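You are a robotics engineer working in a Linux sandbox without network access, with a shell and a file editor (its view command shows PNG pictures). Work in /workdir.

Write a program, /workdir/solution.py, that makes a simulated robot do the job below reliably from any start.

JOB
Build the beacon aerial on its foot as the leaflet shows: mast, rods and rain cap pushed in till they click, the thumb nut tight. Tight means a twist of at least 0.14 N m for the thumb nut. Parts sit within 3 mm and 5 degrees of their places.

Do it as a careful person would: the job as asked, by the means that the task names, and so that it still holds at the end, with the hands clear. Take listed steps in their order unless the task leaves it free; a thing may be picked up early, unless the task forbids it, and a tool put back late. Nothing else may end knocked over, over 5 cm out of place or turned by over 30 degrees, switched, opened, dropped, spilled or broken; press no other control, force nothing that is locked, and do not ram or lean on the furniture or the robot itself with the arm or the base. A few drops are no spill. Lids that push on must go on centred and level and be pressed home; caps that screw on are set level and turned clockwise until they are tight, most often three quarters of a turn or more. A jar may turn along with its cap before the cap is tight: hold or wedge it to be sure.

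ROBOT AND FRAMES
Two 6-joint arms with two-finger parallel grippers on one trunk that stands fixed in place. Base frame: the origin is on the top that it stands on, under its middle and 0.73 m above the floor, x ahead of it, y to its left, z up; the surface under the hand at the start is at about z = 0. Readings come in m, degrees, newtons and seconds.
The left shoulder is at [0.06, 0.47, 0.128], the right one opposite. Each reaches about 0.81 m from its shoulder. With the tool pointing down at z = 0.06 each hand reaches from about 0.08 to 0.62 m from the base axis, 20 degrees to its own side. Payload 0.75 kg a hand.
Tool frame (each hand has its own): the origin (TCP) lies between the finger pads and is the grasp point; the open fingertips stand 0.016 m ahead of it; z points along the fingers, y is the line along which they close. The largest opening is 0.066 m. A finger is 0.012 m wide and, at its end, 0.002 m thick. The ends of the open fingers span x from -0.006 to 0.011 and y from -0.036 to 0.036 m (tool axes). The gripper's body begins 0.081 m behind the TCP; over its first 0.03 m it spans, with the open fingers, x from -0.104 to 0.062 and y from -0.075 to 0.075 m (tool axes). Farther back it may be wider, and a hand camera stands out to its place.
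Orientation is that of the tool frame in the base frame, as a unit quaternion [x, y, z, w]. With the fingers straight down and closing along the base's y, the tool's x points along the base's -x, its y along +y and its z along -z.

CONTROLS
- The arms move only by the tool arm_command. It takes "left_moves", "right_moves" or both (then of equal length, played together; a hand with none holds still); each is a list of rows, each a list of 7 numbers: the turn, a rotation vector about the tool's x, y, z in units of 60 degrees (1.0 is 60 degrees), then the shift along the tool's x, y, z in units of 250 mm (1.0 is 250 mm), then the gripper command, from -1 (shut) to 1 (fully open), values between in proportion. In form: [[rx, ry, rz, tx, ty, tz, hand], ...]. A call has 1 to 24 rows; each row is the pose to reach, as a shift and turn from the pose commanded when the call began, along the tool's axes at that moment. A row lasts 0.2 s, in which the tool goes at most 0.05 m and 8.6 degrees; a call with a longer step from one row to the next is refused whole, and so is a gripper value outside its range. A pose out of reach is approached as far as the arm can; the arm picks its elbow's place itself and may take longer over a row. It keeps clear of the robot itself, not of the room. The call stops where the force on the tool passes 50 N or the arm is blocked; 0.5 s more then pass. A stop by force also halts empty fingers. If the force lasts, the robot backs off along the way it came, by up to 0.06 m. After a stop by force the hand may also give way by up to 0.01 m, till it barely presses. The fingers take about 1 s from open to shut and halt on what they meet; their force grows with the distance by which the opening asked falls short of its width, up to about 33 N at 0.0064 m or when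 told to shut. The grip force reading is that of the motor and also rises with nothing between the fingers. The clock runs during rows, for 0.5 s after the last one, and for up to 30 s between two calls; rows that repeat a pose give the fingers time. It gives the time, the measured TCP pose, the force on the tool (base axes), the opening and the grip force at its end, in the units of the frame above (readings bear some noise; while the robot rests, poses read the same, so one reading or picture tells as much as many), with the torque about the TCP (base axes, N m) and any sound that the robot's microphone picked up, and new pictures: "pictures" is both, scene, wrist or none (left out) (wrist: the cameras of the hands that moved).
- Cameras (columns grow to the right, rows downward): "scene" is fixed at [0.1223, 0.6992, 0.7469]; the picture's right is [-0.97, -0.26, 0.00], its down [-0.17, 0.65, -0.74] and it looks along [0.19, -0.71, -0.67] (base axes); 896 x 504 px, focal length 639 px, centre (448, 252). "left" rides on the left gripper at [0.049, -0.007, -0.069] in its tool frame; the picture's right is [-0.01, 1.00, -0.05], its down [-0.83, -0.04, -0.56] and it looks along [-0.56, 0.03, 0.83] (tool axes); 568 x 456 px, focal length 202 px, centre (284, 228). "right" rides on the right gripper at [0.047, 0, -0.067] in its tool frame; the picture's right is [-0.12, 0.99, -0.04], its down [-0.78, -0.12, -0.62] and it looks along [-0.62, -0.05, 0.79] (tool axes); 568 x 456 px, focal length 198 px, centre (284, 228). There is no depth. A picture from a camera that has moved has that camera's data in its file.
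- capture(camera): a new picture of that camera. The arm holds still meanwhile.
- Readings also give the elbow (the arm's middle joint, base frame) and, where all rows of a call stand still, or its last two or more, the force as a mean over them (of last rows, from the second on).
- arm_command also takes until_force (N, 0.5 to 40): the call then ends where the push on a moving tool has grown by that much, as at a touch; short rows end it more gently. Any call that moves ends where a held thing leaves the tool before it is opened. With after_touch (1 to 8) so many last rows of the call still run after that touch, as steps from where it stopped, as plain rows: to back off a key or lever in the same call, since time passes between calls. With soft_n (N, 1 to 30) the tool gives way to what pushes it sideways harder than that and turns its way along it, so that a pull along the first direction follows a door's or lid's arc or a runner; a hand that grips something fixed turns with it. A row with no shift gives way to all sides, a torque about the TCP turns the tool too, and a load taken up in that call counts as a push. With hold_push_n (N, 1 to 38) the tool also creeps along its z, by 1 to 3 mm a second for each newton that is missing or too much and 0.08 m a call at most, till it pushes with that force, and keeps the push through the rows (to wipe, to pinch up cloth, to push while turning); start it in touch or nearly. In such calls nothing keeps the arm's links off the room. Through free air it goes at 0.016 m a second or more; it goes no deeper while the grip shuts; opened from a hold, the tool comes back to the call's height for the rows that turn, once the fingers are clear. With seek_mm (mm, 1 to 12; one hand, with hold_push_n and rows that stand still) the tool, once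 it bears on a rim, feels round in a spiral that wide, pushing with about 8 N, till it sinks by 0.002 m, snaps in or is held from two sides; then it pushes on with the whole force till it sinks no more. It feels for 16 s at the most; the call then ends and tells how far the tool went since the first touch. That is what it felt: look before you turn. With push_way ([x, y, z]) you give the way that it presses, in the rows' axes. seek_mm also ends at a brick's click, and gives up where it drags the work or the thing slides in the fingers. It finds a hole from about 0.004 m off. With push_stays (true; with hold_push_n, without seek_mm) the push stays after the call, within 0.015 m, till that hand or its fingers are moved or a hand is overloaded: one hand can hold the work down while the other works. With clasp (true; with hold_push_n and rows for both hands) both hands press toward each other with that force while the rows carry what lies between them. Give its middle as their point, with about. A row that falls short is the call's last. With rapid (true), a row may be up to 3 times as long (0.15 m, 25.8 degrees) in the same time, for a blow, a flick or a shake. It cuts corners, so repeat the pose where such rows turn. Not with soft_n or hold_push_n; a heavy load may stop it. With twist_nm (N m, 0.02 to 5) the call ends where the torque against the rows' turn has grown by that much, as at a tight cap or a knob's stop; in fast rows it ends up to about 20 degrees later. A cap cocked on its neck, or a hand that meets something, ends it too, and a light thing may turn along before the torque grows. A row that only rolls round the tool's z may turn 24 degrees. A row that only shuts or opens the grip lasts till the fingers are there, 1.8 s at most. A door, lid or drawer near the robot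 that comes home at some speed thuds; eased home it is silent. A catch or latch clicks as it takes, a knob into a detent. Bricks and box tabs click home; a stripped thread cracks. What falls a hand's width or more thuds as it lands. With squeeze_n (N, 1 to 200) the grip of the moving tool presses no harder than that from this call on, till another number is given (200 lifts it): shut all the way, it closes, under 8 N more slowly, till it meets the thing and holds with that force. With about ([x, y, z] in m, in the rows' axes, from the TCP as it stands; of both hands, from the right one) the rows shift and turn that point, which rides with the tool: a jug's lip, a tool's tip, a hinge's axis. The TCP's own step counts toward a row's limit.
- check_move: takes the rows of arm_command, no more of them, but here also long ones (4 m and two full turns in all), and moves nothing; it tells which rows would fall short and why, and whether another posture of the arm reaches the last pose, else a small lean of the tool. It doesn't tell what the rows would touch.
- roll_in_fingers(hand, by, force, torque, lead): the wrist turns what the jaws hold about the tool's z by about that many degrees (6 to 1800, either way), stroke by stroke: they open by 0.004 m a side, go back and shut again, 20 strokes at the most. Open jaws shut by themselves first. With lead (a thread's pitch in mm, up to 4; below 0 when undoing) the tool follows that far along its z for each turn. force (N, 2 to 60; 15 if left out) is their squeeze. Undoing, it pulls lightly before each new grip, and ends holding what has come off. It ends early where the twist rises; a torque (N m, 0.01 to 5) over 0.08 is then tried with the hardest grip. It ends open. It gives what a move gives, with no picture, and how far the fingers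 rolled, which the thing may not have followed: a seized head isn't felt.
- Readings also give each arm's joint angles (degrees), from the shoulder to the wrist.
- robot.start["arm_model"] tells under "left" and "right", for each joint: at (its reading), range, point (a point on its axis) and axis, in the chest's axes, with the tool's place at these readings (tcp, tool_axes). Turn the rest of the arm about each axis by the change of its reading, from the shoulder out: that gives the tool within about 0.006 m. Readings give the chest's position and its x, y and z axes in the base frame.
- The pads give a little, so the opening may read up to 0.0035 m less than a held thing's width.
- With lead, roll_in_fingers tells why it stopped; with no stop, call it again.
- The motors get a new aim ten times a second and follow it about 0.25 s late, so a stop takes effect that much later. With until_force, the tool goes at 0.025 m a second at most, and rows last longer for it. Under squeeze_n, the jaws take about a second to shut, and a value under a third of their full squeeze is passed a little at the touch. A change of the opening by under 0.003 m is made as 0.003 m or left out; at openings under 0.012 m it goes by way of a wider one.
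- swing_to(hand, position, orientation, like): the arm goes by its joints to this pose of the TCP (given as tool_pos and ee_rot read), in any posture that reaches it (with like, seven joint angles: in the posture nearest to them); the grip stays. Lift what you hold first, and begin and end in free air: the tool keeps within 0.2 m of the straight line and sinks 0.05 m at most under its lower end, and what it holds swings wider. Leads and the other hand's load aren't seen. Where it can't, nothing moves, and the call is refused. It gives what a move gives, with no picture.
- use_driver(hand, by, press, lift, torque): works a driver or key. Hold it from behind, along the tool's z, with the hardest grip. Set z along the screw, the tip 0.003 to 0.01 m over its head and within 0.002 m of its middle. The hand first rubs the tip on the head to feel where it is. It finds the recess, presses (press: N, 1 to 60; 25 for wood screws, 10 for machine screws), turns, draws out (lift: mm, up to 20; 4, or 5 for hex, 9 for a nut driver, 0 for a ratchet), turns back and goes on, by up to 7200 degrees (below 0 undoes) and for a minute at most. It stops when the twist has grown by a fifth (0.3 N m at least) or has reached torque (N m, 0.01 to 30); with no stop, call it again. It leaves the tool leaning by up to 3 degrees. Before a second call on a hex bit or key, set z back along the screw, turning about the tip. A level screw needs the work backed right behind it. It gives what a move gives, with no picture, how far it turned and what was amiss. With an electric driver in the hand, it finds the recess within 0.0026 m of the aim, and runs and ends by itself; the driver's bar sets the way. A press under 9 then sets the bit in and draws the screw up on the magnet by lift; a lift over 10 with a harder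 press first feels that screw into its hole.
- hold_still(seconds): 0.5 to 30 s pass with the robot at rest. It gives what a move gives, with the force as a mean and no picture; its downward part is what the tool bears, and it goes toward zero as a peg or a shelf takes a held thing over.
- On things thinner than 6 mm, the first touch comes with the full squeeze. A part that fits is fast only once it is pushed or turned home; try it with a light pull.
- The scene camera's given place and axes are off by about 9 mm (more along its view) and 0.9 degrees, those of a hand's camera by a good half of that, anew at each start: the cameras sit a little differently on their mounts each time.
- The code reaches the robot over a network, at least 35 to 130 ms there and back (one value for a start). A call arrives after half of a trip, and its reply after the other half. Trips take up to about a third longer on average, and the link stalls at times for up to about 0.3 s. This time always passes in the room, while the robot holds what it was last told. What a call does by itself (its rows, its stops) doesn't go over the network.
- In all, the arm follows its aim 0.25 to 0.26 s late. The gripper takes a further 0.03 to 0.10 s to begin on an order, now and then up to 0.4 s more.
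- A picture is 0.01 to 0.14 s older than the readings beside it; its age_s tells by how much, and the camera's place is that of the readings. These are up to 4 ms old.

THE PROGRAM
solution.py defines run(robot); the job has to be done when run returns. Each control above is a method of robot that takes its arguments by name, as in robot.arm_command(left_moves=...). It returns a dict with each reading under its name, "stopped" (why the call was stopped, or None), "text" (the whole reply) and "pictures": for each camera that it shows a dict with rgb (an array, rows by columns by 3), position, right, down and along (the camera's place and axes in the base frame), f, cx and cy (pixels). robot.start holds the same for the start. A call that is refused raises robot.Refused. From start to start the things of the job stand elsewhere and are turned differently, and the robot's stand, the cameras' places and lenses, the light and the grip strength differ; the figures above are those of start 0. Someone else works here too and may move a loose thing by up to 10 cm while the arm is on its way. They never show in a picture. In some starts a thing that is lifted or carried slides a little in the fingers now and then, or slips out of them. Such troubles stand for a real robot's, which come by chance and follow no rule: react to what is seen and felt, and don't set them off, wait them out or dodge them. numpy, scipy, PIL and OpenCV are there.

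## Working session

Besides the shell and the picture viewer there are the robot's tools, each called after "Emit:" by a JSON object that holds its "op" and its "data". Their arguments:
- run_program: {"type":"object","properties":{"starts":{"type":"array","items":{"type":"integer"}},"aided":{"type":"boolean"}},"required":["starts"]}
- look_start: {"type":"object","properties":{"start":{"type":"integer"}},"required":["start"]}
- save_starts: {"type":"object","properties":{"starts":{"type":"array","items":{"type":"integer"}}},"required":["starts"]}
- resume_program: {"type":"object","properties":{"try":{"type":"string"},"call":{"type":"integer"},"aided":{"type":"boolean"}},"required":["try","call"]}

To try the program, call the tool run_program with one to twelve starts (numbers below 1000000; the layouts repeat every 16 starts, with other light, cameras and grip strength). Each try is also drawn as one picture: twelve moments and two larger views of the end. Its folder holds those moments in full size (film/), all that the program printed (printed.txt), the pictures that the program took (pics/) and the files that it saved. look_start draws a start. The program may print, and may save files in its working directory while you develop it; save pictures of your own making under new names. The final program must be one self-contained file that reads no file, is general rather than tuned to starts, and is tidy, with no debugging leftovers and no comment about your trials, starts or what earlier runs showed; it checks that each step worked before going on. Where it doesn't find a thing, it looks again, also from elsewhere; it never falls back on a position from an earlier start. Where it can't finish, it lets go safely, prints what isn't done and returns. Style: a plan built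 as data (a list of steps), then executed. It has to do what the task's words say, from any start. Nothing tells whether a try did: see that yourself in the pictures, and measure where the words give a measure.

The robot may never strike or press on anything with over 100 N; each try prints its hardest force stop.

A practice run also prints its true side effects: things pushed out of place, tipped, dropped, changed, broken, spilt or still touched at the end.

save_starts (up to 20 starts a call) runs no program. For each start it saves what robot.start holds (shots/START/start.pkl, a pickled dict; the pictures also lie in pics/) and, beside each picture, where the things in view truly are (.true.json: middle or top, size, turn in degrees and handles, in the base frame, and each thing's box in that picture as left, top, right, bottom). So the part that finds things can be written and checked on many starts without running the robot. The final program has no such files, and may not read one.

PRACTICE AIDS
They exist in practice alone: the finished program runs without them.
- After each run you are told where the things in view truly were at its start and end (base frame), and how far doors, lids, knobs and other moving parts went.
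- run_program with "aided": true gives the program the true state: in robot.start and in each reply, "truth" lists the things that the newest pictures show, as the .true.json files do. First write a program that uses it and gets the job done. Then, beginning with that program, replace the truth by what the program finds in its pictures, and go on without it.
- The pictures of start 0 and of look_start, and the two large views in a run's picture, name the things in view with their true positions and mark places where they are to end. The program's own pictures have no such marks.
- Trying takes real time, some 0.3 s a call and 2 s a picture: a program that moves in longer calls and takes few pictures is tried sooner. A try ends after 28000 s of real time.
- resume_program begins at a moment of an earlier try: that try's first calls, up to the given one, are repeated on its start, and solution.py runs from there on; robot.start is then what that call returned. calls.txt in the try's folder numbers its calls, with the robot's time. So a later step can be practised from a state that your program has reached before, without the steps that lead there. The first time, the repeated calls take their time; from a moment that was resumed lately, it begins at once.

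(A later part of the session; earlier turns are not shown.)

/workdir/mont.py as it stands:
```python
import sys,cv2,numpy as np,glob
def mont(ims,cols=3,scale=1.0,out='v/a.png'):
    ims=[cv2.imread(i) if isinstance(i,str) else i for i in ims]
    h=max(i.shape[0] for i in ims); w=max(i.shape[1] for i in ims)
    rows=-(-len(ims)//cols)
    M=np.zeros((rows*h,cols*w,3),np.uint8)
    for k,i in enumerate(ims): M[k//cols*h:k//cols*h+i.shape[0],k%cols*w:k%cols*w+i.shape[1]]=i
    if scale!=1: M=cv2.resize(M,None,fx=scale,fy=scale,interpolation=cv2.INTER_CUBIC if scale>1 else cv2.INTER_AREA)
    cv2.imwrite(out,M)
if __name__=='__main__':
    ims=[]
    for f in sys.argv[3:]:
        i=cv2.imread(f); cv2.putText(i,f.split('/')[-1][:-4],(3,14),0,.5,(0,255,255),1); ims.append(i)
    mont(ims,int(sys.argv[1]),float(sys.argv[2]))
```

Emit:
{"op": "run_program", "data": {"starts": [0,1,2,3,4,5,6,7], "aided": true}}

```text
start 0: the program ran to its end; ended at 26 s after 12 calls; force stops 0; side effects: none; picture: runs/007_start0/film.png
truly, at the start (base frame, m): reflector hub middle [0.485, 0.046, 0.012], turned -117.0 degrees; feed hub middle [0.221, 0.179, 0.015], turned -105.0 degrees; aerial mast middle [0.445, -0.064, 0.079], turned 28.0 degrees; reflector rod middle [0.443, 0.33, 0.023], turned -116.0 degrees; reflector rod middle [0.425, 0.294, 0.023], turned -116.0 degrees; reflector rod middle [0.408, 0.259, 0.023], turned -116.0 degrees; reflector rod middle [0.39, 0.223, 0.023], turned -116.0 degrees; dipole rod middle [0.256, -0.205, 0.023], turned -111.0 degrees; dipole rod middle [0.242, -0.242, 0.023], turned -111.0 degrees; dipole rod middle [0.227, -0.279, 0.023], turned -111.0 degrees; dipole rod middle [0.213, -0.316, 0.023], turned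 -111.0 degrees; thumb nut middle [0.34, -0.022, 0.007], turned -41.0 degrees; rain cap middle [0.242, -0.034, 0.015], turned 131.0 degrees; mast block middle [0.445, -0.064, 0.01], turned -61.0 degrees; reflector rod rack middle [0.427, 0.272, 0.012], turned -116.0 degrees; dipole rod rack middle [0.254, -0.268, 0.012], turned -111.0 degrees
truly, at the end (base frame, m): reflector hub middle [0.485, 0.046, 0.012], turned -117.0 degrees; feed hub middle [0.221, 0.179, 0.015], turned -105.0 degrees; aerial mast middle [0.445, -0.064, 0.079], turned 28.0 degrees; reflector rod middle [0.443, 0.33, 0.023], turned -116.0 degrees; reflector rod middle [0.425, 0.294, 0.023], turned -116.0 degrees; reflector rod middle [0.408, 0.259, 0.023], turned -116.0 degrees; reflector rod middle [0.39, 0.223, 0.023], turned -116.0 degrees; dipole rod middle [0.256, -0.205, 0.023], turned -111.0 degrees; dipole rod middle [0.242, -0.242, 0.023], turned -111.0 degrees; dipole rod middle [0.227, -0.279, 0.023], turned -111.0 degrees; dipole rod middle [0.213, -0.316, 0.023], turned -111.0 degrees; thumb nut middle [0.34, -0.022, 0.007], turned -41.0 degrees; rain cap middle [0.242, -0.034, 0.015], turned 131.0 degrees; dipole rod rack middle [0.254, -0.268, 0.012], turned -111.0 degrees; reflector rod rack middle [0.427, 0.272, 0.012], turned -116.0 degrees; mast block middle [0.445, -0.064, 0.01], turned -61.0 degrees

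start 1: the program ran to its end; ended at 25 s after 12 calls; force stops 0; side effects: none; picture: runs/007_start1/film.png
truly, at the start (base frame, m): reflector hub middle [0.534, -0.024, 0.011], turned -170.0 degrees; feed hub middle [0.349, -0.418, 0.014], turned 119.0 degrees; aerial mast middle [0.441, -0.223, 0.079], turned 154.0 degrees; reflector rod middle [0.452, 0.279, 0.022], turned -99.0 degrees; reflector rod middle [0.446, 0.24, 0.022], turned -99.0 degrees; reflector rod middle [0.439, 0.201, 0.022], turned -99.0 degrees; reflector rod middle [0.433, 0.161, 0.022], turned -99.0 degrees; dipole rod middle [0.202, -0.252, 0.022], turned -74.0 degrees; dipole rod middle [0.213, -0.291, 0.022], turned -74.0 degrees; dipole rod middle [0.224, -0.329, 0.022], turned -74.0 degrees; dipole rod middle [0.234, -0.368, 0.022], turned -74.0 degrees; thumb nut middle [0.471, -0.06, 0.006], turned -3.0 degrees; rain cap middle [0.248, -0.044, 0.014], turned -124.0 degrees; mast block middle [0.441, -0.223, 0.009], turned -115.0 degrees; dipole rod rack middle [0.239, -0.304, 0.011], turned -74.0 degrees; reflector rod rack middle [0.454, 0.218, 0.011], turned -99.0 degrees
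truly, at the end (base frame, m): reflector hub middle [0.534, -0.024, 0.011], turned -170.0 degrees; feed hub middle [0.349, -0.418, 0.014], turned 119.0 degrees; aerial mast middle [0.441, -0.223, 0.079], turned 154.0 degrees; reflector rod middle [0.452, 0.279, 0.022], turned -99.0 degrees; reflector rod middle [0.446, 0.24, 0.022], turned -99.0 degrees; reflector rod middle [0.439, 0.201, 0.022], turned -99.0 degrees; reflector rod middle [0.433, 0.161, 0.022], turned -99.0 degrees; dipole rod middle [0.202, -0.252, 0.022], turned -74.0 degrees; dipole rod middle [0.213, -0.291, 0.022], turned -74.0 degrees; dipole rod middle [0.224, -0.329, 0.022], turned -74.0 degrees; dipole rod middle [0.234, -0.368, 0.022], turned -74.0 degrees; thumb nut middle [0.471, -0.06, 0.006], turned -3.0 degrees; rain cap middle [0.248, -0.044, 0.014], turned -124.0 degrees; dipole rod rack middle [0.239, -0.304, 0.011], turned -74.0 degrees; mast block middle [0.441, -0.223, 0.009], turned -115.0 degrees; reflector rod rack middle [0.454, 0.218, 0.011], turned -99.0 degrees

start 2: the program ran to its end; ended at 26 s after 12 calls; force stops 0; side effects: none; picture: runs/007_start2/film.png
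truly, at the start (base frame, m): reflector hub middle [0.102, 0.291, 0.004], turned 155.0 degrees; feed hub middle [0.508, 0.064, 0.007], turned -81.0 degrees; aerial mast middle [0.399, -0.071, 0.07], turned 122.0 degrees; reflector rod middle [0.406, 0.305, 0.015], turned -127.0 degrees; reflector rod middle [0.382, 0.274, 0.015], turned -127.0 degrees; reflector rod middle [0.358, 0.242, 0.015], turned -127.0 degrees; reflector rod middle [0.334, 0.211, 0.015], turned -127.0 degrees; dipole rod middle [0.308, -0.313, 0.015], turned -81.0 degrees; dipole rod middle [0.314, -0.352, 0.015], turned -81.0 degrees; dipole rod middle [0.321, -0.391, 0.015], turned -81.0 degrees; dipole rod middle [0.327, -0.43, 0.015], turned -81.0 degrees; thumb nut middle [0.095, 0.188, -0.001], turned 33.0 degrees; rain cap middle [0.27, 0.1, 0.006], turned -47.0 degrees; mast block middle [0.399, -0.071, 0.002], turned -49.0 degrees; reflector rod rack middle [0.379, 0.251, 0.003], turned -127.0 degrees; leaflet middle [0.655, 0.022, 0.124], turned -92.0 degrees
truly, at the end (base frame, m): reflector hub middle [0.102, 0.291, 0.004], turned 155.0 degrees; feed hub middle [0.508, 0.064, 0.007], turned -81.0 degrees; aerial mast middle [0.399, -0.071, 0.07], turned 122.0 degrees; reflector rod middle [0.406, 0.305, 0.015], turned -127.0 degrees; reflector rod middle [0.382, 0.274, 0.015], turned -127.0 degrees; reflector rod middle [0.358, 0.242, 0.015], turned -127.0 degrees; reflector rod middle [0.334, 0.211, 0.015], turned -127.0 degrees; dipole rod middle [0.308, -0.313, 0.015], turned -81.0 degrees; dipole rod middle [0.314, -0.352, 0.015], turned -81.0 degrees; dipole rod middle [0.321, -0.391, 0.015], turned -81.0 degrees; dipole rod middle [0.327, -0.43, 0.015], turned -81.0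 degrees; thumb nut middle [0.095, 0.188, -0.001], turned 33.0 degrees; rain cap middle [0.27, 0.1, 0.006], turned -47.0 degrees; dipole rod rack middle [0.338, -0.368, 0.003], turned -81.0 degrees; reflector rod rack middle [0.379, 0.251, 0.003], turned -127.0 degrees; mast block middle [0.399, -0.071, 0.002], turned -49.0 degrees

start 3: the program ran to its end; ended at 25 s after 12 calls; force stops 0; side effects: none; picture: runs/007_start3/film.png
truly, at the start (base frame, m): reflector hub middle [0.22, 0.291, 0.005], turned -147.0 degrees; feed hub middle [0.412, -0.011, 0.008], turned -42.0 degrees; aerial mast middle [0.334, -0.141, 0.069], turned 129.0 degrees; reflector rod middle [0.363, 0.378, 0.016], turned -93.0 degrees; reflector rod middle [0.361, 0.34, 0.016], turned -93.0 degrees; reflector rod middle [0.359, 0.303, 0.016], turned -93.0 degrees; reflector rod middle [0.357, 0.266, 0.016], turned -93.0 degrees; dipole rod middle [0.262, -0.261, 0.01], turned -126.0 degrees; dipole rod middle [0.241, -0.292, 0.011], turned -126.0 degrees; dipole rod middle [0.218, -0.322, 0.011], turned -126.0 degrees; dipole rod middle [0.196, -0.352, 0.011], turned -126.0 degrees; thumb nut middle [0.162, 0.139, 0.001], turned -139.0 degrees; rain cap middle [0.278, 0.116, 0.008], turned 150.0 degrees; dipole rod rack middle [0.297, -0.34, 0.005], turned -129.0 degrees; reflector rod rack middle [0.371, 0.321, 0.005], turned -93.0 degrees; mast block middle [0.334, -0.141, 0.003], turned -132.0 degrees
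truly, at the end (base frame, m): reflector hub middle [0.22, 0.291, 0.005], turned -147.0 degrees; feed hub middle [0.412, -0.011, 0.008], turned -42.0 degrees; aerial mast middle [0.334, -0.141, 0.069], turned 129.0 degrees; reflector rod middle [0.363, 0.378, 0.016], turned -93.0 degrees; reflector rod middle [0.361, 0.34, 0.016], turned -93.0 degrees; reflector rod middle [0.359, 0.303, 0.016], turned -93.0 degrees; reflector rod middle [0.357, 0.266, 0.016], turned -93.0 degrees; dipole rod middle [0.262, -0.261, 0.01], turned -126.0 degrees; dipole rod middle [0.241, -0.292, 0.011], turned -126.0 degrees; dipole rod middle [0.218, -0.322, 0.011], turned -126.0 degrees; dipole rod middle [0.196, -0.352, 0.011], turned -126.0 degrees; thumb nut middle [0.162, 0.139, 0.001], turned -139.0 degrees; rain cap middle [0.278, 0.116, 0.008], turned 150.0 degrees; dipole rod rack middle [0.297, -0.34, 0.005], turned -129.0 degrees; reflector rod rack middle [0.371, 0.321, 0.005], turned -93.0 degrees; mast block middle [0.334, -0.141, 0.003], turned -132.0 degrees

start 4: the program ran to its end; ended at 26 s after 12 calls; force stops 0; side effects: none; picture: runs/007_start4/film.png
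truly, at the start (base frame, m): reflector hub middle [0.179, 0.117, 0.006], turned 131.0 degrees; feed hub middle [0.426, -0.083, 0.009], turned -119.0 degrees; aerial mast middle [0.332, -0.073, 0.072], turned -75.0 degrees; reflector rod middle [0.374, 0.352, 0.017], turned -128.0 degrees; reflector rod middle [0.35, 0.321, 0.017], turned -128.0 degrees; reflector rod middle [0.326, 0.291, 0.017], turned -128.0 degrees; reflector rod middle [0.302, 0.261, 0.017], turned -128.0 degrees; dipole rod middle [0.196, -0.165, 0.017], turned -77.0 degrees; dipole rod middle [0.204, -0.203, 0.017], turned -77.0 degrees; dipole rod middle [0.213, -0.241, 0.017], turned -77.0 degrees; dipole rod middle [0.221, -0.279, 0.017], turned -77.0 degrees; thumb nut middle [0.382, 0.084, 0.002], turned -124.0 degrees; rain cap middle [0.236, -0.088, 0.009], turned 66.0 degrees; reflector rod rack middle [0.347, 0.299, 0.006], turned -128.0 degrees; mast block middle [0.332, -0.073, 0.004], turned -84.0 degrees; dipole rod rack middle [0.229, -0.217, 0.006], turned -77.0 degrees
truly, at the end (base frame, m): reflector hub middle [0.179, 0.117, 0.006], turned 131.0 degrees; feed hub middle [0.426, -0.083, 0.009], turned -119.0 degrees; aerial mast middle [0.332, -0.073, 0.072], turned -75.0 degrees; reflector rod middle [0.374, 0.352, 0.017], turned -128.0 degrees; reflector rod middle [0.35, 0.321, 0.017], turned -128.0 degrees; reflector rod middle [0.326, 0.291, 0.017], turned -128.0 degrees; reflector rod middle [0.302, 0.261, 0.017], turned -128.0 degrees; dipole rod middle [0.196, -0.165, 0.017], turned -77.0 degrees; dipole rod middle [0.204, -0.203, 0.017], turned -77.0 degrees; dipole rod middle [0.213, -0.241, 0.017], turned -77.0 degrees; dipole rod middle [0.221, -0.279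, 0.017], turned -77.0 degrees; thumb nut middle [0.382, 0.084, 0.002], turned -124.0 degrees; rain cap middle [0.236, -0.088, 0.009], turned 66.0 degrees; dipole rod rack middle [0.229, -0.217, 0.006], turned -77.0 degrees; reflector rod rack middle [0.347, 0.299, 0.006], turned -128.0 degrees; mast block middle [0.332, -0.073, 0.004], turned -84.0 degrees

start 5: the program ran to its end; ended at 27 s after 12 calls; force stops 0; side effects: none; picture: runs/007_start5/film.png
truly, at the start (base frame, m): reflector hub middle [0.432, 0.194, 0.009], turned -63.0 degrees; feed hub middle [0.467, -0.227, 0.012], turned -68.0 degrees; aerial mast middle [0.45, -0.044, 0.076], turned -73.0 degrees; reflector rod middle [0.216, 0.399, 0.02], turned -63.0 degrees; reflector rod middle [0.234, 0.363, 0.02], turned -63.0 degrees; reflector rod middle [0.252, 0.328, 0.02], turned -63.0 degrees; reflector rod middle [0.271, 0.293, 0.02], turned -63.0 degrees; dipole rod middle [0.283, -0.228, 0.02], turned -115.0 degrees; dipole rod middle [0.266, -0.263, 0.02], turned -115.0 degrees; dipole rod middle [0.249, -0.299, 0.02], turned -115.0 degrees; dipole rod middle [0.232, -0.335, 0.02], turned -115.0 degrees; thumb nut middle [0.258, 0.159, 0.004], turned -116.0 degrees; rain cap middle [0.273, -0.039, 0.011], turned 28.0 degrees; mast block middle [0.45, -0.044, 0.007], turned -82.0 degrees; reflector rod rack middle [0.253, 0.351, 0.008], turned -63.0 degrees; dipole rod rack middle [0.277, -0.29, 0.008], turned -115.0 degrees
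truly, at the end (base frame, m): reflector hub middle [0.432, 0.194, 0.009], turned -63.0 degrees; feed hub middle [0.467, -0.227, 0.012], turned -68.0 degrees; aerial mast middle [0.45, -0.044, 0.076], turned -73.0 degrees; reflector rod middle [0.216, 0.399, 0.02], turned -63.0 degrees; reflector rod middle [0.234, 0.363, 0.02], turned -63.0 degrees; reflector rod middle [0.252, 0.328, 0.02], turned -63.0 degrees; reflector rod middle [0.271, 0.293, 0.02], turned -63.0 degrees; dipole rod middle [0.283, -0.228, 0.02], turned -115.0 degrees; dipole rod middle [0.266, -0.263, 0.02], turned -115.0 degrees; dipole rod middle [0.249, -0.299, 0.02], turned -115.0 degrees; dipole rod middle [0.232, -0.335, 0.02], turned -115.0 degrees; thumb nut middle [0.258, 0.159, 0.004], turned -116.0 degrees; rain cap middle [0.273, -0.039, 0.011], turned 28.0 degrees; dipole rod rack middle [0.277, -0.29, 0.008], turned -115.0 degrees; reflector rod rack middle [0.253, 0.351, 0.008], turned -63.0 degrees

start 6: the program ran to its end; ended at 26 s after 12 calls; force stops 0; side effects: none; picture: runs/007_start6/film.png
truly, at the start (base frame, m): reflector hub middle [0.36, -0.137, 0.005], turned -26.0 degrees; feed hub middle [0.339, -0.323, 0.008], turned 107.0 degrees; aerial mast middle [0.291, -0.248, 0.07], turned 99.0 degrees; reflector rod middle [0.289, 0.258, 0.015], turned -117.0 degrees; reflector rod middle [0.272, 0.224, 0.015], turned -117.0 degrees; reflector rod middle [0.255, 0.189, 0.015], turned -117.0 degrees; reflector rod middle [0.237, 0.155, 0.015], turned -117.0 degrees; dipole rod middle [0.143, -0.225, 0.015], turned -69.0 degrees; dipole rod middle [0.156, -0.261, 0.015], turned -69.0 degrees; dipole rod middle [0.17, -0.297, 0.015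], turned -69.0 degrees; dipole rod middle [0.183, -0.333, 0.015], turned -69.0 degrees; thumb nut middle [0.18, -0.047, 0.0], turned 126.0 degrees; rain cap middle [0.228, 0.036, 0.007], turned 164.0 degrees; reflector rod rack middle [0.273, 0.201, 0.004], turned -117.0 degrees; mast block middle [0.291, -0.248, 0.003], turned -90.0 degrees; leaflet middle [0.588, -0.093, 0.125], turned -107.0 degrees
truly, at the end (base frame, m): reflector hub middle [0.36, -0.137, 0.005], turned -26.0 degrees; feed hub middle [0.339, -0.323, 0.008], turned 107.0 degrees; aerial mast middle [0.291, -0.248, 0.07], turned 99.0 degrees; reflector rod middle [0.289, 0.258, 0.015], turned -117.0 degrees; reflector rod middle [0.272, 0.224, 0.015], turned -117.0 degrees; reflector rod middle [0.255, 0.189, 0.015], turned -117.0 degrees; reflector rod middle [0.237, 0.155, 0.015], turned -117.0 degrees; dipole rod middle [0.143, -0.225, 0.015], turned -69.0 degrees; dipole rod middle [0.156, -0.261, 0.015], turned -69.0 degrees; dipole rod middle [0.17, -0.297, 0.015], turned -69.0 degrees; dipole rod middle [0.183, -0.333, 0.015], turned -69.0 degrees; thumb nut middle [0.18, -0.047, 0.0], turned 126.0 degrees; rain cap middle [0.228, 0.036, 0.007], turned 164.0 degrees; dipole rod rack middle [0.182, -0.271, 0.004], turned -69.0 degrees; mast block middle [0.291, -0.248, 0.003], turned -90.0 degrees; reflector rod rack middle [0.273, 0.201, 0.004], turned -117.0 degrees

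start 7: the program ran to its end; ended at 26 s after 12 calls; force stops 0; side effects: none; picture: runs/007_start7/film.png
truly, at the start (base frame, m): reflector hub middle [0.439, 0.253, 0.012], turned 141.0 degrees; feed hub middle [0.433, -0.111, 0.015], turned 162.0 degrees; aerial mast middle [0.44, -0.27, 0.076], turned 124.0 degrees; reflector rod middle [0.228, 0.281, 0.022], turned -50.0 degrees; reflector rod middle [0.252, 0.252, 0.022], turned -50.0 degrees; reflector rod middle [0.276, 0.223, 0.022], turned -50.0 degrees; reflector rod middle [0.3, 0.194, 0.022], turned -50.0 degrees; dipole rod middle [0.227, -0.266, 0.022], turned -47.0 degrees; dipole rod middle [0.253, -0.294, 0.022], turned -47.0 degrees; dipole rod middle [0.279, -0.321, 0.022], turned -47.0 degrees; dipole rod middle [0.305, -0.348, 0.022], turned -47.0 degrees; thumb nut middle [0.46, 0.028, 0.007], turned 19.0 degrees; rain cap middle [0.249, 0.026, 0.014], turned 18.0 degrees; reflector rod rack middle [0.272, 0.245, 0.012], turned -50.0 degrees; mast block middle [0.44, -0.27, 0.01], turned -56.0 degrees; dipole rod rack middle [0.281, -0.294, 0.012], turned -47.0 degrees
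truly, at the end (base frame, m): reflector hub middle [0.439, 0.253, 0.012], turned 141.0 degrees; feed hub middle [0.433, -0.111, 0.015], turned 162.0 degrees; aerial mast middle [0.44, -0.27, 0.076], turned 124.0 degrees; reflector rod middle [0.228, 0.281, 0.022], turned -50.0 degrees; reflector rod middle [0.252, 0.252, 0.022], turned -50.0 degrees; reflector rod middle [0.276, 0.223, 0.022], turned -50.0 degrees; reflector rod middle [0.3, 0.194, 0.022], turned -50.0 degrees; dipole rod middle [0.227, -0.266, 0.022], turned -47.0 degrees; dipole rod middle [0.253, -0.294, 0.022], turned -47.0 degrees; dipole rod middle [0.279, -0.321, 0.022], turned -47.0 degrees; dipole rod middle [0.305, -0.348, 0.022], turned -47.0 degrees; thumb nut middle [0.46, 0.028, 0.007], turned 19.0 degrees; rain cap middle [0.249, 0.026, 0.014], turned 18.0 degrees; dipole rod rack middle [0.281, -0.294, 0.012], turned -47.0 degrees; mast block middle [0.44, -0.27, 0.01], turned -56.0 degrees; reflector rod rack middle [0.272, 0.245, 0.012], turned -50.0 degrees
```

```bash
cd /workdir && ls runs/007_start5/pics | grep png | tr '\n' ' ' && python3 mont.py 4 0.85 $(ls runs/007_start5/pics/*.png | grep -v scene)
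```

```text
000_left.png 000_right.png 000_scene.png 002_left.png 004_left.png 005_left.png 006_left.png 008_left.png 010_right.png 012_right.png 013_right.png 014_right.png 016_right.png 
```

View /workdir/v/a.png

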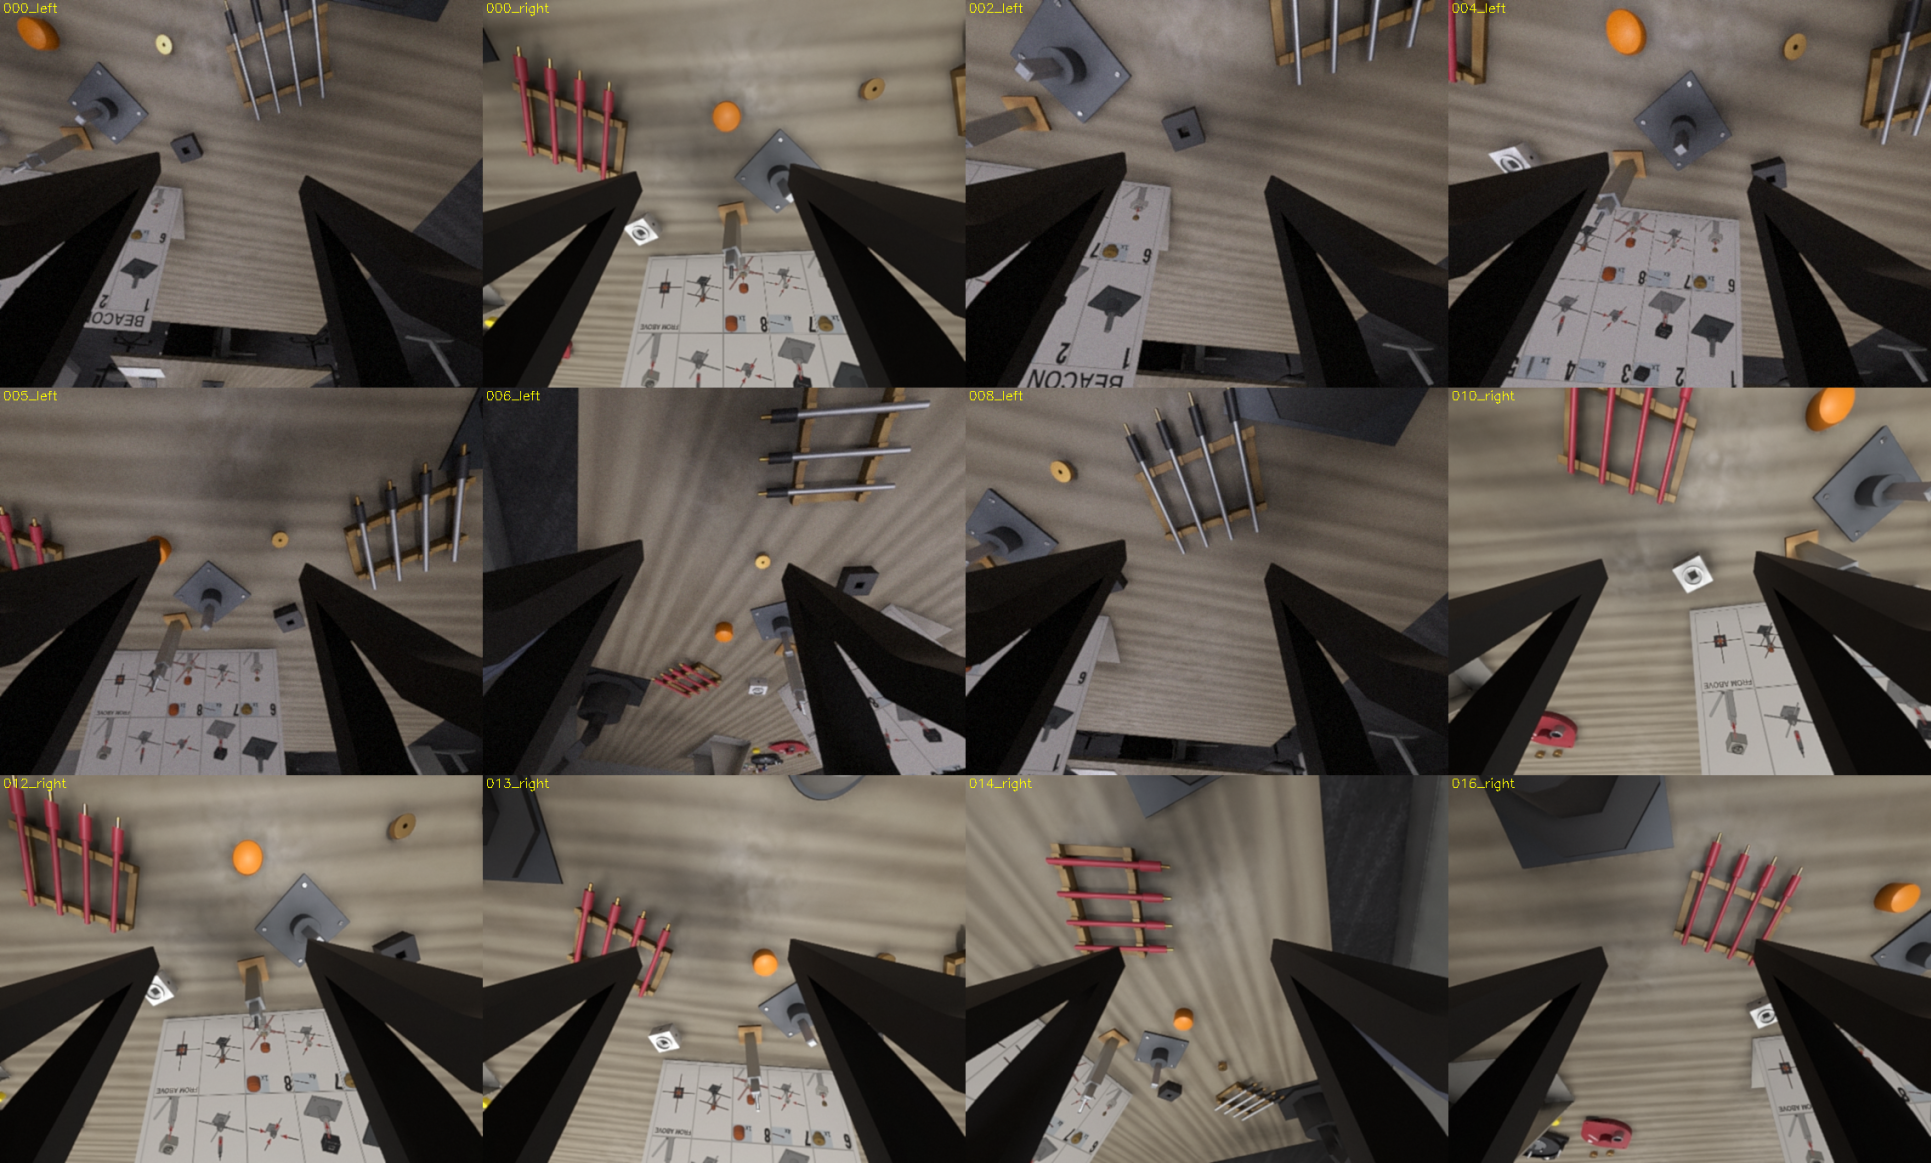

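Emit:
{"op": "run_program", "data": {"starts": [8,9,10,11,12,13,14,15], "aided": true}}

```text
start 8: the program ran to its end; ended at 26 s after 12 calls; force stops 0; side effects: none; picture: runs/008_start8/film.png
truly, at the start (base frame, m): reflector hub middle [0.191, -0.344, 0.003], turned 147.0 degrees; feed hub middle [0.164, 0.08, 0.006], turned 32.0 degrees; aerial mast middle [0.342, -0.247, 0.068], turned 171.0 degrees; reflector rod middle [0.32, 0.163, 0.014], turned -93.0 degrees; reflector rod middle [0.318, 0.125, 0.014], turned -93.0 degrees; reflector rod middle [0.316, 0.087, 0.014], turned -93.0 degrees; reflector rod middle [0.313, 0.049, 0.014], turned -93.0 degrees; dipole rod middle [0.239, -0.405, 0.014], turned -91.0 degrees; dipole rod middle [0.238, -0.443, 0.014], turned -91.0 degrees; dipole rod middle [0.238, -0.482, 0.014], turned -91.0 degrees; dipole rod middle [0.237, -0.52, 0.014], turned -91.0 degrees; thumb nut middle [0.04, -0.159, -0.002], turned 121.0 degrees; rain cap middle [0.421, -0.003, 0.006], turned 34.0 degrees; reflector rod rack middle [0.352, 0.12, 0.003], turned -97.0 degrees; mast block middle [0.342, -0.247, 0.001], turned -107.0 degrees; dipole rod rack middle [0.27, -0.479, 0.003], turned -87.0 degrees
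truly, at the end (base frame, m): reflector hub middle [0.191, -0.344, 0.003], turned 147.0 degrees; feed hub middle [0.164, 0.08, 0.006], turned 32.0 degrees; aerial mast middle [0.342, -0.247, 0.068], turned 171.0 degrees; reflector rod middle [0.32, 0.163, 0.014], turned -93.0 degrees; reflector rod middle [0.318, 0.125, 0.014], turned -93.0 degrees; reflector rod middle [0.316, 0.087, 0.014], turned -93.0 degrees; reflector rod middle [0.313, 0.049, 0.014], turned -93.0 degrees; dipole rod middle [0.239, -0.405, 0.014], turned -91.0 degrees; dipole rod middle [0.238, -0.443, 0.014], turned -91.0 degrees; dipole rod middle [0.238, -0.482, 0.014], turned -91.0 degrees; dipole rod middle [0.237, -0.52, 0.014], turned -91.0 degrees; thumb nut middle [0.04, -0.159, -0.002], turned 121.0 degrees; rain cap middle [0.421, -0.003, 0.006], turned 34.0 degrees; dipole rod rack middle [0.27, -0.479, 0.003], turned -87.0 degrees; mast block middle [0.342, -0.247, 0.001], turned -107.0 degrees

start 9: the program ran to its end; ended at 25 s after 12 calls; force stops 0; side effects: none; picture: runs/008_start9/film.png
truly, at the start (base frame, m): reflector hub middle [0.553, -0.141, 0.012], turned -30.0 degrees; feed hub middle [0.231, -0.1, 0.015], turned 35.0 degrees; aerial mast middle [0.485, -0.315, 0.076], turned -123.0 degrees; reflector rod middle [0.262, 0.182, 0.022], turned -54.0 degrees; reflector rod middle [0.284, 0.152, 0.022], turned -54.0 degrees; reflector rod middle [0.307, 0.121, 0.022], turned -54.0 degrees; reflector rod middle [0.329, 0.09, 0.022], turned -54.0 degrees; dipole rod middle [0.257, -0.309, 0.005], turned -91.0 degrees; dipole rod middle [0.257, -0.351, 0.022], turned -90.0 degrees; dipole rod middle [0.257, -0.389, 0.022], turned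 -90.0 degrees; dipole rod middle [0.257, -0.427, 0.022], turned -90.0 degrees; thumb nut middle [0.408, -0.035, 0.007], turned 143.0 degrees; rain cap middle [0.5, -0.037, 0.014], turned 24.0 degrees; reflector rod rack middle [0.304, 0.143, 0.011], turned -54.0 degrees; dipole rod rack middle [0.285, -0.394, 0.011], turned -93.0 degrees; mast block middle [0.485, -0.315, 0.01], turned -42.0 degrees
truly, at the end (base frame, m): reflector hub middle [0.553, -0.141, 0.012], turned -30.0 degrees; feed hub middle [0.231, -0.1, 0.015], turned 35.0 degrees; aerial mast middle [0.485, -0.315, 0.076], turned -123.0 degrees; reflector rod middle [0.262, 0.182, 0.022], turned -54.0 degrees; reflector rod middle [0.284, 0.152, 0.022], turned -54.0 degrees; reflector rod middle [0.307, 0.121, 0.022], turned -54.0 degrees; reflector rod middle [0.329, 0.09, 0.022], turned -54.0 degrees; dipole rod middle [0.257, -0.309, 0.005], turned -91.0 degrees; dipole rod middle [0.257, -0.351, 0.022], turned -90.0 degrees; dipole rod middle [0.257, -0.389, 0.022], turned -90.0 degrees; dipole rod middle [0.257, -0.427, 0.022], turned -90.0 degrees; thumb nut middle [0.408, -0.035, 0.007], turned 143.0 degrees; dipole rod rack middle [0.285, -0.394, 0.011], turned -93.0 degrees; mast block middle [0.485, -0.315, 0.01], turned -42.0 degrees; reflector rod rack middle [0.304, 0.143, 0.011], turned -54.0 degrees

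start 10: the program ran to its end; ended at 25 s after 12 calls; force stops 0; side effects: none; picture: runs/008_start10/film.png
truly, at the start (base frame, m): reflector hub middle [0.381, -0.5, 0.005], turned -111.0 degrees; feed hub middle [0.293, 0.189, 0.007], turned 101.0 degrees; aerial mast middle [0.379, -0.237, 0.07], turned 85.0 degrees; reflector rod middle [0.433, 0.09, 0.015], turned -124.0 degrees; reflector rod middle [0.412, 0.058, 0.015], turned -124.0 degrees; reflector rod middle [0.39, 0.025, 0.015], turned -124.0 degrees; reflector rod middle [0.369, -0.007, 0.015], turned -124.0 degrees; dipole rod middle [0.243, -0.224, 0.015], turned -88.0 degrees; dipole rod middle [0.245, -0.263, 0.015], turned -88.0 degrees; dipole rod middle [0.246, -0.301, 0.015], turned -88.0 degrees; dipole rod middle [0.248, -0.34, 0.015], turned -88.0 degrees; thumb nut middle [0.493, -0.165, 0.0], turned 165.0 degrees; rain cap middle [0.221, -0.154, 0.007], turned 132.0 degrees; reflector rod rack middle [0.41, 0.035, 0.004], turned -124.0 degrees; dipole rod rack middle [0.267, -0.281, 0.004], turned -88.0 degrees; mast block middle [0.379, -0.237, 0.003], turned -102.0 degrees
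truly, at the end (base frame, m): reflector hub middle [0.381, -0.5, 0.005], turned -111.0 degrees; feed hub middle [0.293, 0.189, 0.007], turned 101.0 degrees; aerial mast middle [0.379, -0.237, 0.07], turned 85.0 degrees; reflector rod middle [0.433, 0.09, 0.015], turned -124.0 degrees; reflector rod middle [0.412, 0.058, 0.015], turned -124.0 degrees; reflector rod middle [0.39, 0.025, 0.015], turned -124.0 degrees; reflector rod middle [0.369, -0.007, 0.015], turned -124.0 degrees; dipole rod middle [0.243, -0.224, 0.015], turned -88.0 degrees; dipole rod middle [0.245, -0.263, 0.015], turned -88.0 degrees; dipole rod middle [0.246, -0.301, 0.015], turned -88.0 degrees; dipole rod middle [0.248, -0.34, 0.015], turned -88.0 degrees; rain cap middle [0.221, -0.154, 0.007], turned 132.0 degrees; dipole rod rack middle [0.267, -0.281, 0.004], turned -88.0 degrees; mast block middle [0.379, -0.237, 0.003], turned -102.0 degrees

start 11: the program ran to its end; ended at 26 s after 12 calls; force stops 0; side effects: none; picture: runs/008_start11/film.png
truly, at the start (base frame, m): reflector hub middle [0.485, -0.045, 0.011], turned 12.0 degrees; feed hub middle [0.368, 0.037, 0.014], turned 131.0 degrees; aerial mast middle [0.496, -0.256, 0.076], turned -38.0 degrees; reflector rod middle [0.335, 0.263, 0.022], turned -67.0 degrees; reflector rod middle [0.35, 0.228, 0.022], turned -67.0 degrees; reflector rod middle [0.365, 0.192, 0.022], turned -67.0 degrees; reflector rod middle [0.38, 0.157, 0.022], turned -67.0 degrees; dipole rod middle [0.19, -0.253, 0.022], turned -54.0 degrees; dipole rod middle [0.212, -0.284, 0.022], turned -54.0 degrees; dipole rod middle [0.235, -0.315, 0.022], turned -54.0 degrees; dipole rod middle [0.257, -0.346, 0.022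], turned -54.0 degrees; thumb nut middle [0.286, -0.132, 0.007], turned -67.0 degrees; rain cap middle [0.203, -0.08, 0.014], turned -57.0 degrees; reflector rod rack middle [0.368, 0.214, 0.011], turned -67.0 degrees; dipole rod rack middle [0.24, -0.287, 0.011], turned -54.0 degrees; mast block middle [0.496, -0.256, 0.01], turned -131.0 degrees
truly, at the end (base frame, m): reflector hub middle [0.485, -0.045, 0.011], turned 12.0 degrees; feed hub middle [0.368, 0.037, 0.014], turned 131.0 degrees; aerial mast middle [0.496, -0.256, 0.076], turned -38.0 degrees; reflector rod middle [0.335, 0.263, 0.022], turned -67.0 degrees; reflector rod middle [0.35, 0.228, 0.022], turned -67.0 degrees; reflector rod middle [0.365, 0.192, 0.022], turned -67.0 degrees; reflector rod middle [0.38, 0.157, 0.022], turned -67.0 degrees; dipole rod middle [0.19, -0.253, 0.022], turned -54.0 degrees; dipole rod middle [0.212, -0.284, 0.022], turned -54.0 degrees; dipole rod middle [0.235, -0.315, 0.022], turned -54.0 degrees; dipole rod middle [0.257, -0.346, 0.022], turned -54.0 degrees; thumb nut middle [0.286, -0.132, 0.007], turned -67.0 degrees; rain cap middle [0.203, -0.08, 0.014], turned -57.0 degrees; dipole rod rack middle [0.24, -0.287, 0.011], turned -54.0 degrees; mast block middle [0.496, -0.256, 0.01], turned -131.0 degrees; reflector rod rack middle [0.368, 0.214, 0.011], turned -67.0 degrees

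start 12: the program ran to its end; ended at 26 s after 12 calls; force stops 0; side effects: none; picture: runs/008_start12/film.png
truly, at the start (base frame, m): reflector hub middle [0.393, 0.121, 0.007], turned -147.0 degrees; feed hub middle [0.227, 0.172, 0.01], turned 63.0 degrees; aerial mast middle [0.434, -0.073, 0.075], turned 21.0 degrees; reflector rod middle [0.288, 0.363, 0.018], turned -82.0 degrees; reflector rod middle [0.294, 0.324, 0.018], turned -82.0 degrees; reflector rod middle [0.299, 0.284, 0.018], turned -82.0 degrees; reflector rod middle [0.305, 0.244, 0.018], turned -82.0 degrees; dipole rod middle [0.234, -0.2, 0.018], turned -92.0 degrees; dipole rod middle [0.232, -0.24, 0.018], turned -92.0 degrees; dipole rod middle [0.231, -0.28, 0.018], turned -92.0 degrees; dipole rod middle [0.23, -0.32, 0.018], turned -92.0 degrees; thumb nut middle [0.242, 0.054, 0.002], turned 20.0 degrees; rain cap middle [0.371, -0.145, 0.01], turned -24.0 degrees; reflector rod rack middle [0.308, 0.305, 0.007], turned -82.0 degrees; dipole rod rack middle [0.253, -0.261, 0.007], turned -92.0 degrees; mast block middle [0.434, -0.073, 0.005], turned -67.0 degrees
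truly, at the end (base frame, m): reflector hub middle [0.393, 0.121, 0.007], turned -147.0 degrees; feed hub middle [0.227, 0.172, 0.01], turned 63.0 degrees; aerial mast middle [0.434, -0.073, 0.075], turned 21.0 degrees; reflector rod middle [0.288, 0.363, 0.018], turned -82.0 degrees; reflector rod middle [0.294, 0.324, 0.018], turned -82.0 degrees; reflector rod middle [0.299, 0.284, 0.018], turned -82.0 degrees; reflector rod middle [0.305, 0.244, 0.018], turned -82.0 degrees; dipole rod middle [0.234, -0.2, 0.018], turned -92.0 degrees; dipole rod middle [0.232, -0.24, 0.018], turned -92.0 degrees; dipole rod middle [0.231, -0.28, 0.018], turned -92.0 degrees; dipole rod middle [0.23, -0.32, 0.018], turned -92.0 degrees; thumb nut middle [0.242, 0.054, 0.002], turned 20.0 degrees; rain cap middle [0.371, -0.145, 0.01], turned -24.0 degrees; dipole rod rack middle [0.253, -0.261, 0.007], turned -92.0 degrees; reflector rod rack middle [0.308, 0.305, 0.007], turned -82.0 degrees; mast block middle [0.434, -0.073, 0.005], turned -67.0 degrees

start 13: the program ran to its end; ended at 26 s after 12 calls; force stops 0; side effects: none; picture: runs/008_start13/film.png
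truly, at the start (base frame, m): reflector hub middle [0.481, -0.021, 0.004], turned -144.0 degrees; feed hub middle [0.329, 0.134, 0.007], turned -93.0 degrees; aerial mast middle [0.387, -0.147, 0.069], turned 88.0 degrees; reflector rod middle [0.342, 0.378, 0.015], turned -116.0 degrees; reflector rod middle [0.325, 0.344, 0.015], turned -116.0 degrees; reflector rod middle [0.308, 0.31, 0.015], turned -116.0 degrees; reflector rod middle [0.29, 0.276, 0.015], turned -116.0 degrees; dipole rod middle [0.15, -0.226, 0.015], turned -108.0 degrees; dipole rod middle [0.138, -0.262, 0.015], turned -108.0 degrees; dipole rod middle [0.127, -0.298, 0.015], turned -108.0 degrees; dipole rod middle [0.115, -0.335, 0.015], turned -108.0 degrees; thumb nut middle [0.115, 0.041, 0.0], turned 114.0 degrees; rain cap middle [0.396, -0.302, 0.007], turned -83.0 degrees; mast block middle [0.387, -0.147, 0.003], turned -92.0 degrees; reflector rod rack middle [0.333, 0.304, 0.004], turned -116.0 degrees; dipole rod rack middle [0.152, -0.286, 0.004], turned -108.0 degrees
truly, at the end (base frame, m): reflector hub middle [0.481, -0.021, 0.004], turned -144.0 degrees; feed hub middle [0.329, 0.134, 0.007], turned -93.0 degrees; reflector rod middle [0.342, 0.378, 0.015], turned -116.0 degrees; reflector rod middle [0.325, 0.344, 0.015], turned -116.0 degrees; reflector rod middle [0.308, 0.31, 0.015], turned -116.0 degrees; reflector rod middle [0.29, 0.276, 0.015], turned -116.0 degrees; dipole rod middle [0.15, -0.226, 0.015], turned -108.0 degrees; dipole rod middle [0.138, -0.262, 0.015], turned -108.0 degrees; dipole rod middle [0.127, -0.298, 0.015], turned -108.0 degrees; dipole rod middle [0.115, -0.335, 0.015], turned -108.0 degrees; thumb nut middle [0.115, 0.041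, 0.0], turned 114.0 degrees; rain cap middle [0.396, -0.302, 0.007], turned -83.0 degrees; dipole rod rack middle [0.152, -0.286, 0.004], turned -108.0 degrees; reflector rod rack middle [0.333, 0.304, 0.004], turned -116.0 degrees; mast block middle [0.387, -0.147, 0.003], turned -92.0 degrees

start 14: the program ran to its end; ended at 26 s after 12 calls; force stops 0; side effects: none; picture: runs/008_start14/film.png
truly, at the start (base frame, m): reflector hub middle [0.296, 0.096, 0.007], turned -115.0 degrees; feed hub middle [0.482, -0.295, 0.01], turned 166.0 degrees; aerial mast middle [0.403, -0.229, 0.072], turned 80.0 degrees; reflector rod middle [0.15, 0.305, 0.017], turned -63.0 degrees; reflector rod middle [0.168, 0.271, 0.016], turned -63.0 degrees; reflector rod middle [0.185, 0.236, 0.015], turned -63.0 degrees; reflector rod middle [0.203, 0.202, 0.014], turned -63.0 degrees; dipole rod middle [0.258, -0.206, 0.018], turned -81.0 degrees; dipole rod middle [0.263, -0.244, 0.018], turned -81.0 degrees; dipole rod middle [0.269, -0.282, 0.018], turned -81.0 degrees; dipole rod middle [0.275, -0.321, 0.018], turned -81.0 degrees; thumb nut middle [0.435, 0.165, 0.002], turned 147.0 degrees; rain cap middle [0.445, -0.025, 0.01], turned 57.0 degrees; reflector rod rack middle [0.237, 0.273, 0.007], turned -56.0 degrees; dipole rod rack middle [0.287, -0.26, 0.007], turned -81.0 degrees; mast block middle [0.403, -0.229, 0.005], turned -109.0 degrees
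truly, at the end (base frame, m): reflector hub middle [0.296, 0.096, 0.007], turned -115.0 degrees; feed hub middle [0.482, -0.295, 0.01], turned 166.0 degrees; aerial mast middle [0.403, -0.229, 0.072], turned 80.0 degrees; reflector rod middle [0.15, 0.305, 0.017], turned -63.0 degrees; reflector rod middle [0.168, 0.271, 0.016], turned -63.0 degrees; reflector rod middle [0.185, 0.236, 0.015], turned -63.0 degrees; reflector rod middle [0.203, 0.202, 0.014], turned -63.0 degrees; dipole rod middle [0.258, -0.206, 0.018], turned -81.0 degrees; dipole rod middle [0.263, -0.244, 0.018], turned -81.0 degrees; dipole rod middle [0.269, -0.282, 0.018], turned -81.0 degrees; dipole rod middle [0.275, -0.321, 0.018], turned -81.0 degrees; thumb nut middle [0.435, 0.165, 0.002], turned 147.0 degrees; rain cap middle [0.445, -0.025, 0.01], turned 57.0 degrees; dipole rod rack middle [0.287, -0.26, 0.007], turned -81.0 degrees; mast block middle [0.403, -0.229, 0.005], turned -109.0 degrees; reflector rod rack middle [0.237, 0.273, 0.007], turned -56.0 degrees

start 15: the program ran to its end; ended at 25 s after 12 calls; force stops 0; side effects: none; picture: runs/008_start15/film.png
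truly, at the start (base frame, m): reflector hub middle [0.256, 0.262, 0.012], turned -163.0 degrees; feed hub middle [0.494, 0.068, 0.015], turned 57.0 degrees; aerial mast middle [0.473, -0.232, 0.075], turned 16.0 degrees; reflector rod middle [0.397, 0.245, 0.022], turned -93.0 degrees; reflector rod middle [0.395, 0.208, 0.022], turned -93.0 degrees; reflector rod middle [0.393, 0.17, 0.022], turned -93.0 degrees; reflector rod middle [0.391, 0.133, 0.022], turned -93.0 degrees; dipole rod middle [0.333, -0.176, 0.022], turned -103.0 degrees; dipole rod middle [0.324, -0.213, 0.022], turned -103.0 degrees; dipole rod middle [0.316, -0.249, 0.022], turned -103.0 degrees; dipole rod middle [0.307, -0.286, 0.022], turned -103.0 degrees; thumb nut middle [0.345, 0.063, 0.007], turned 155.0 degrees; rain cap middle [0.173, -0.039, 0.014], turned 36.0 degrees; reflector rod rack middle [0.405, 0.188, 0.011], turned -93.0 degrees; dipole rod rack middle [0.34, -0.236, 0.011], turned -103.0 degrees; mast block middle [0.473, -0.232, 0.01], turned -83.0 degrees
truly, at the end (base frame, m): reflector hub middle [0.256, 0.262, 0.012], turned -163.0 degrees; feed hub middle [0.494, 0.068, 0.015], turned 57.0 degrees; aerial mast middle [0.473, -0.232, 0.075], turned 16.0 degrees; reflector rod middle [0.397, 0.245, 0.022], turned -93.0 degrees; reflector rod middle [0.395, 0.208, 0.022], turned -93.0 degrees; reflector rod middle [0.393, 0.17, 0.022], turned -93.0 degrees; reflector rod middle [0.391, 0.133, 0.022], turned -93.0 degrees; dipole rod middle [0.333, -0.176, 0.022], turned -103.0 degrees; dipole rod middle [0.324, -0.213, 0.022], turned -103.0 degrees; dipole rod middle [0.316, -0.249, 0.022], turned -103.0 degrees; dipole rod middle [0.307, -0.286, 0.022],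 turned -103.0 degrees; thumb nut middle [0.345, 0.063, 0.007], turned 155.0 degrees; rain cap middle [0.173, -0.039, 0.014], turned 36.0 degrees; dipole rod rack middle [0.34, -0.236, 0.011], turned -103.0 degrees; mast block middle [0.473, -0.232, 0.01], turned -83.0 degrees; reflector rod rack middle [0.405, 0.188, 0.011], turned -93.0 degrees
```

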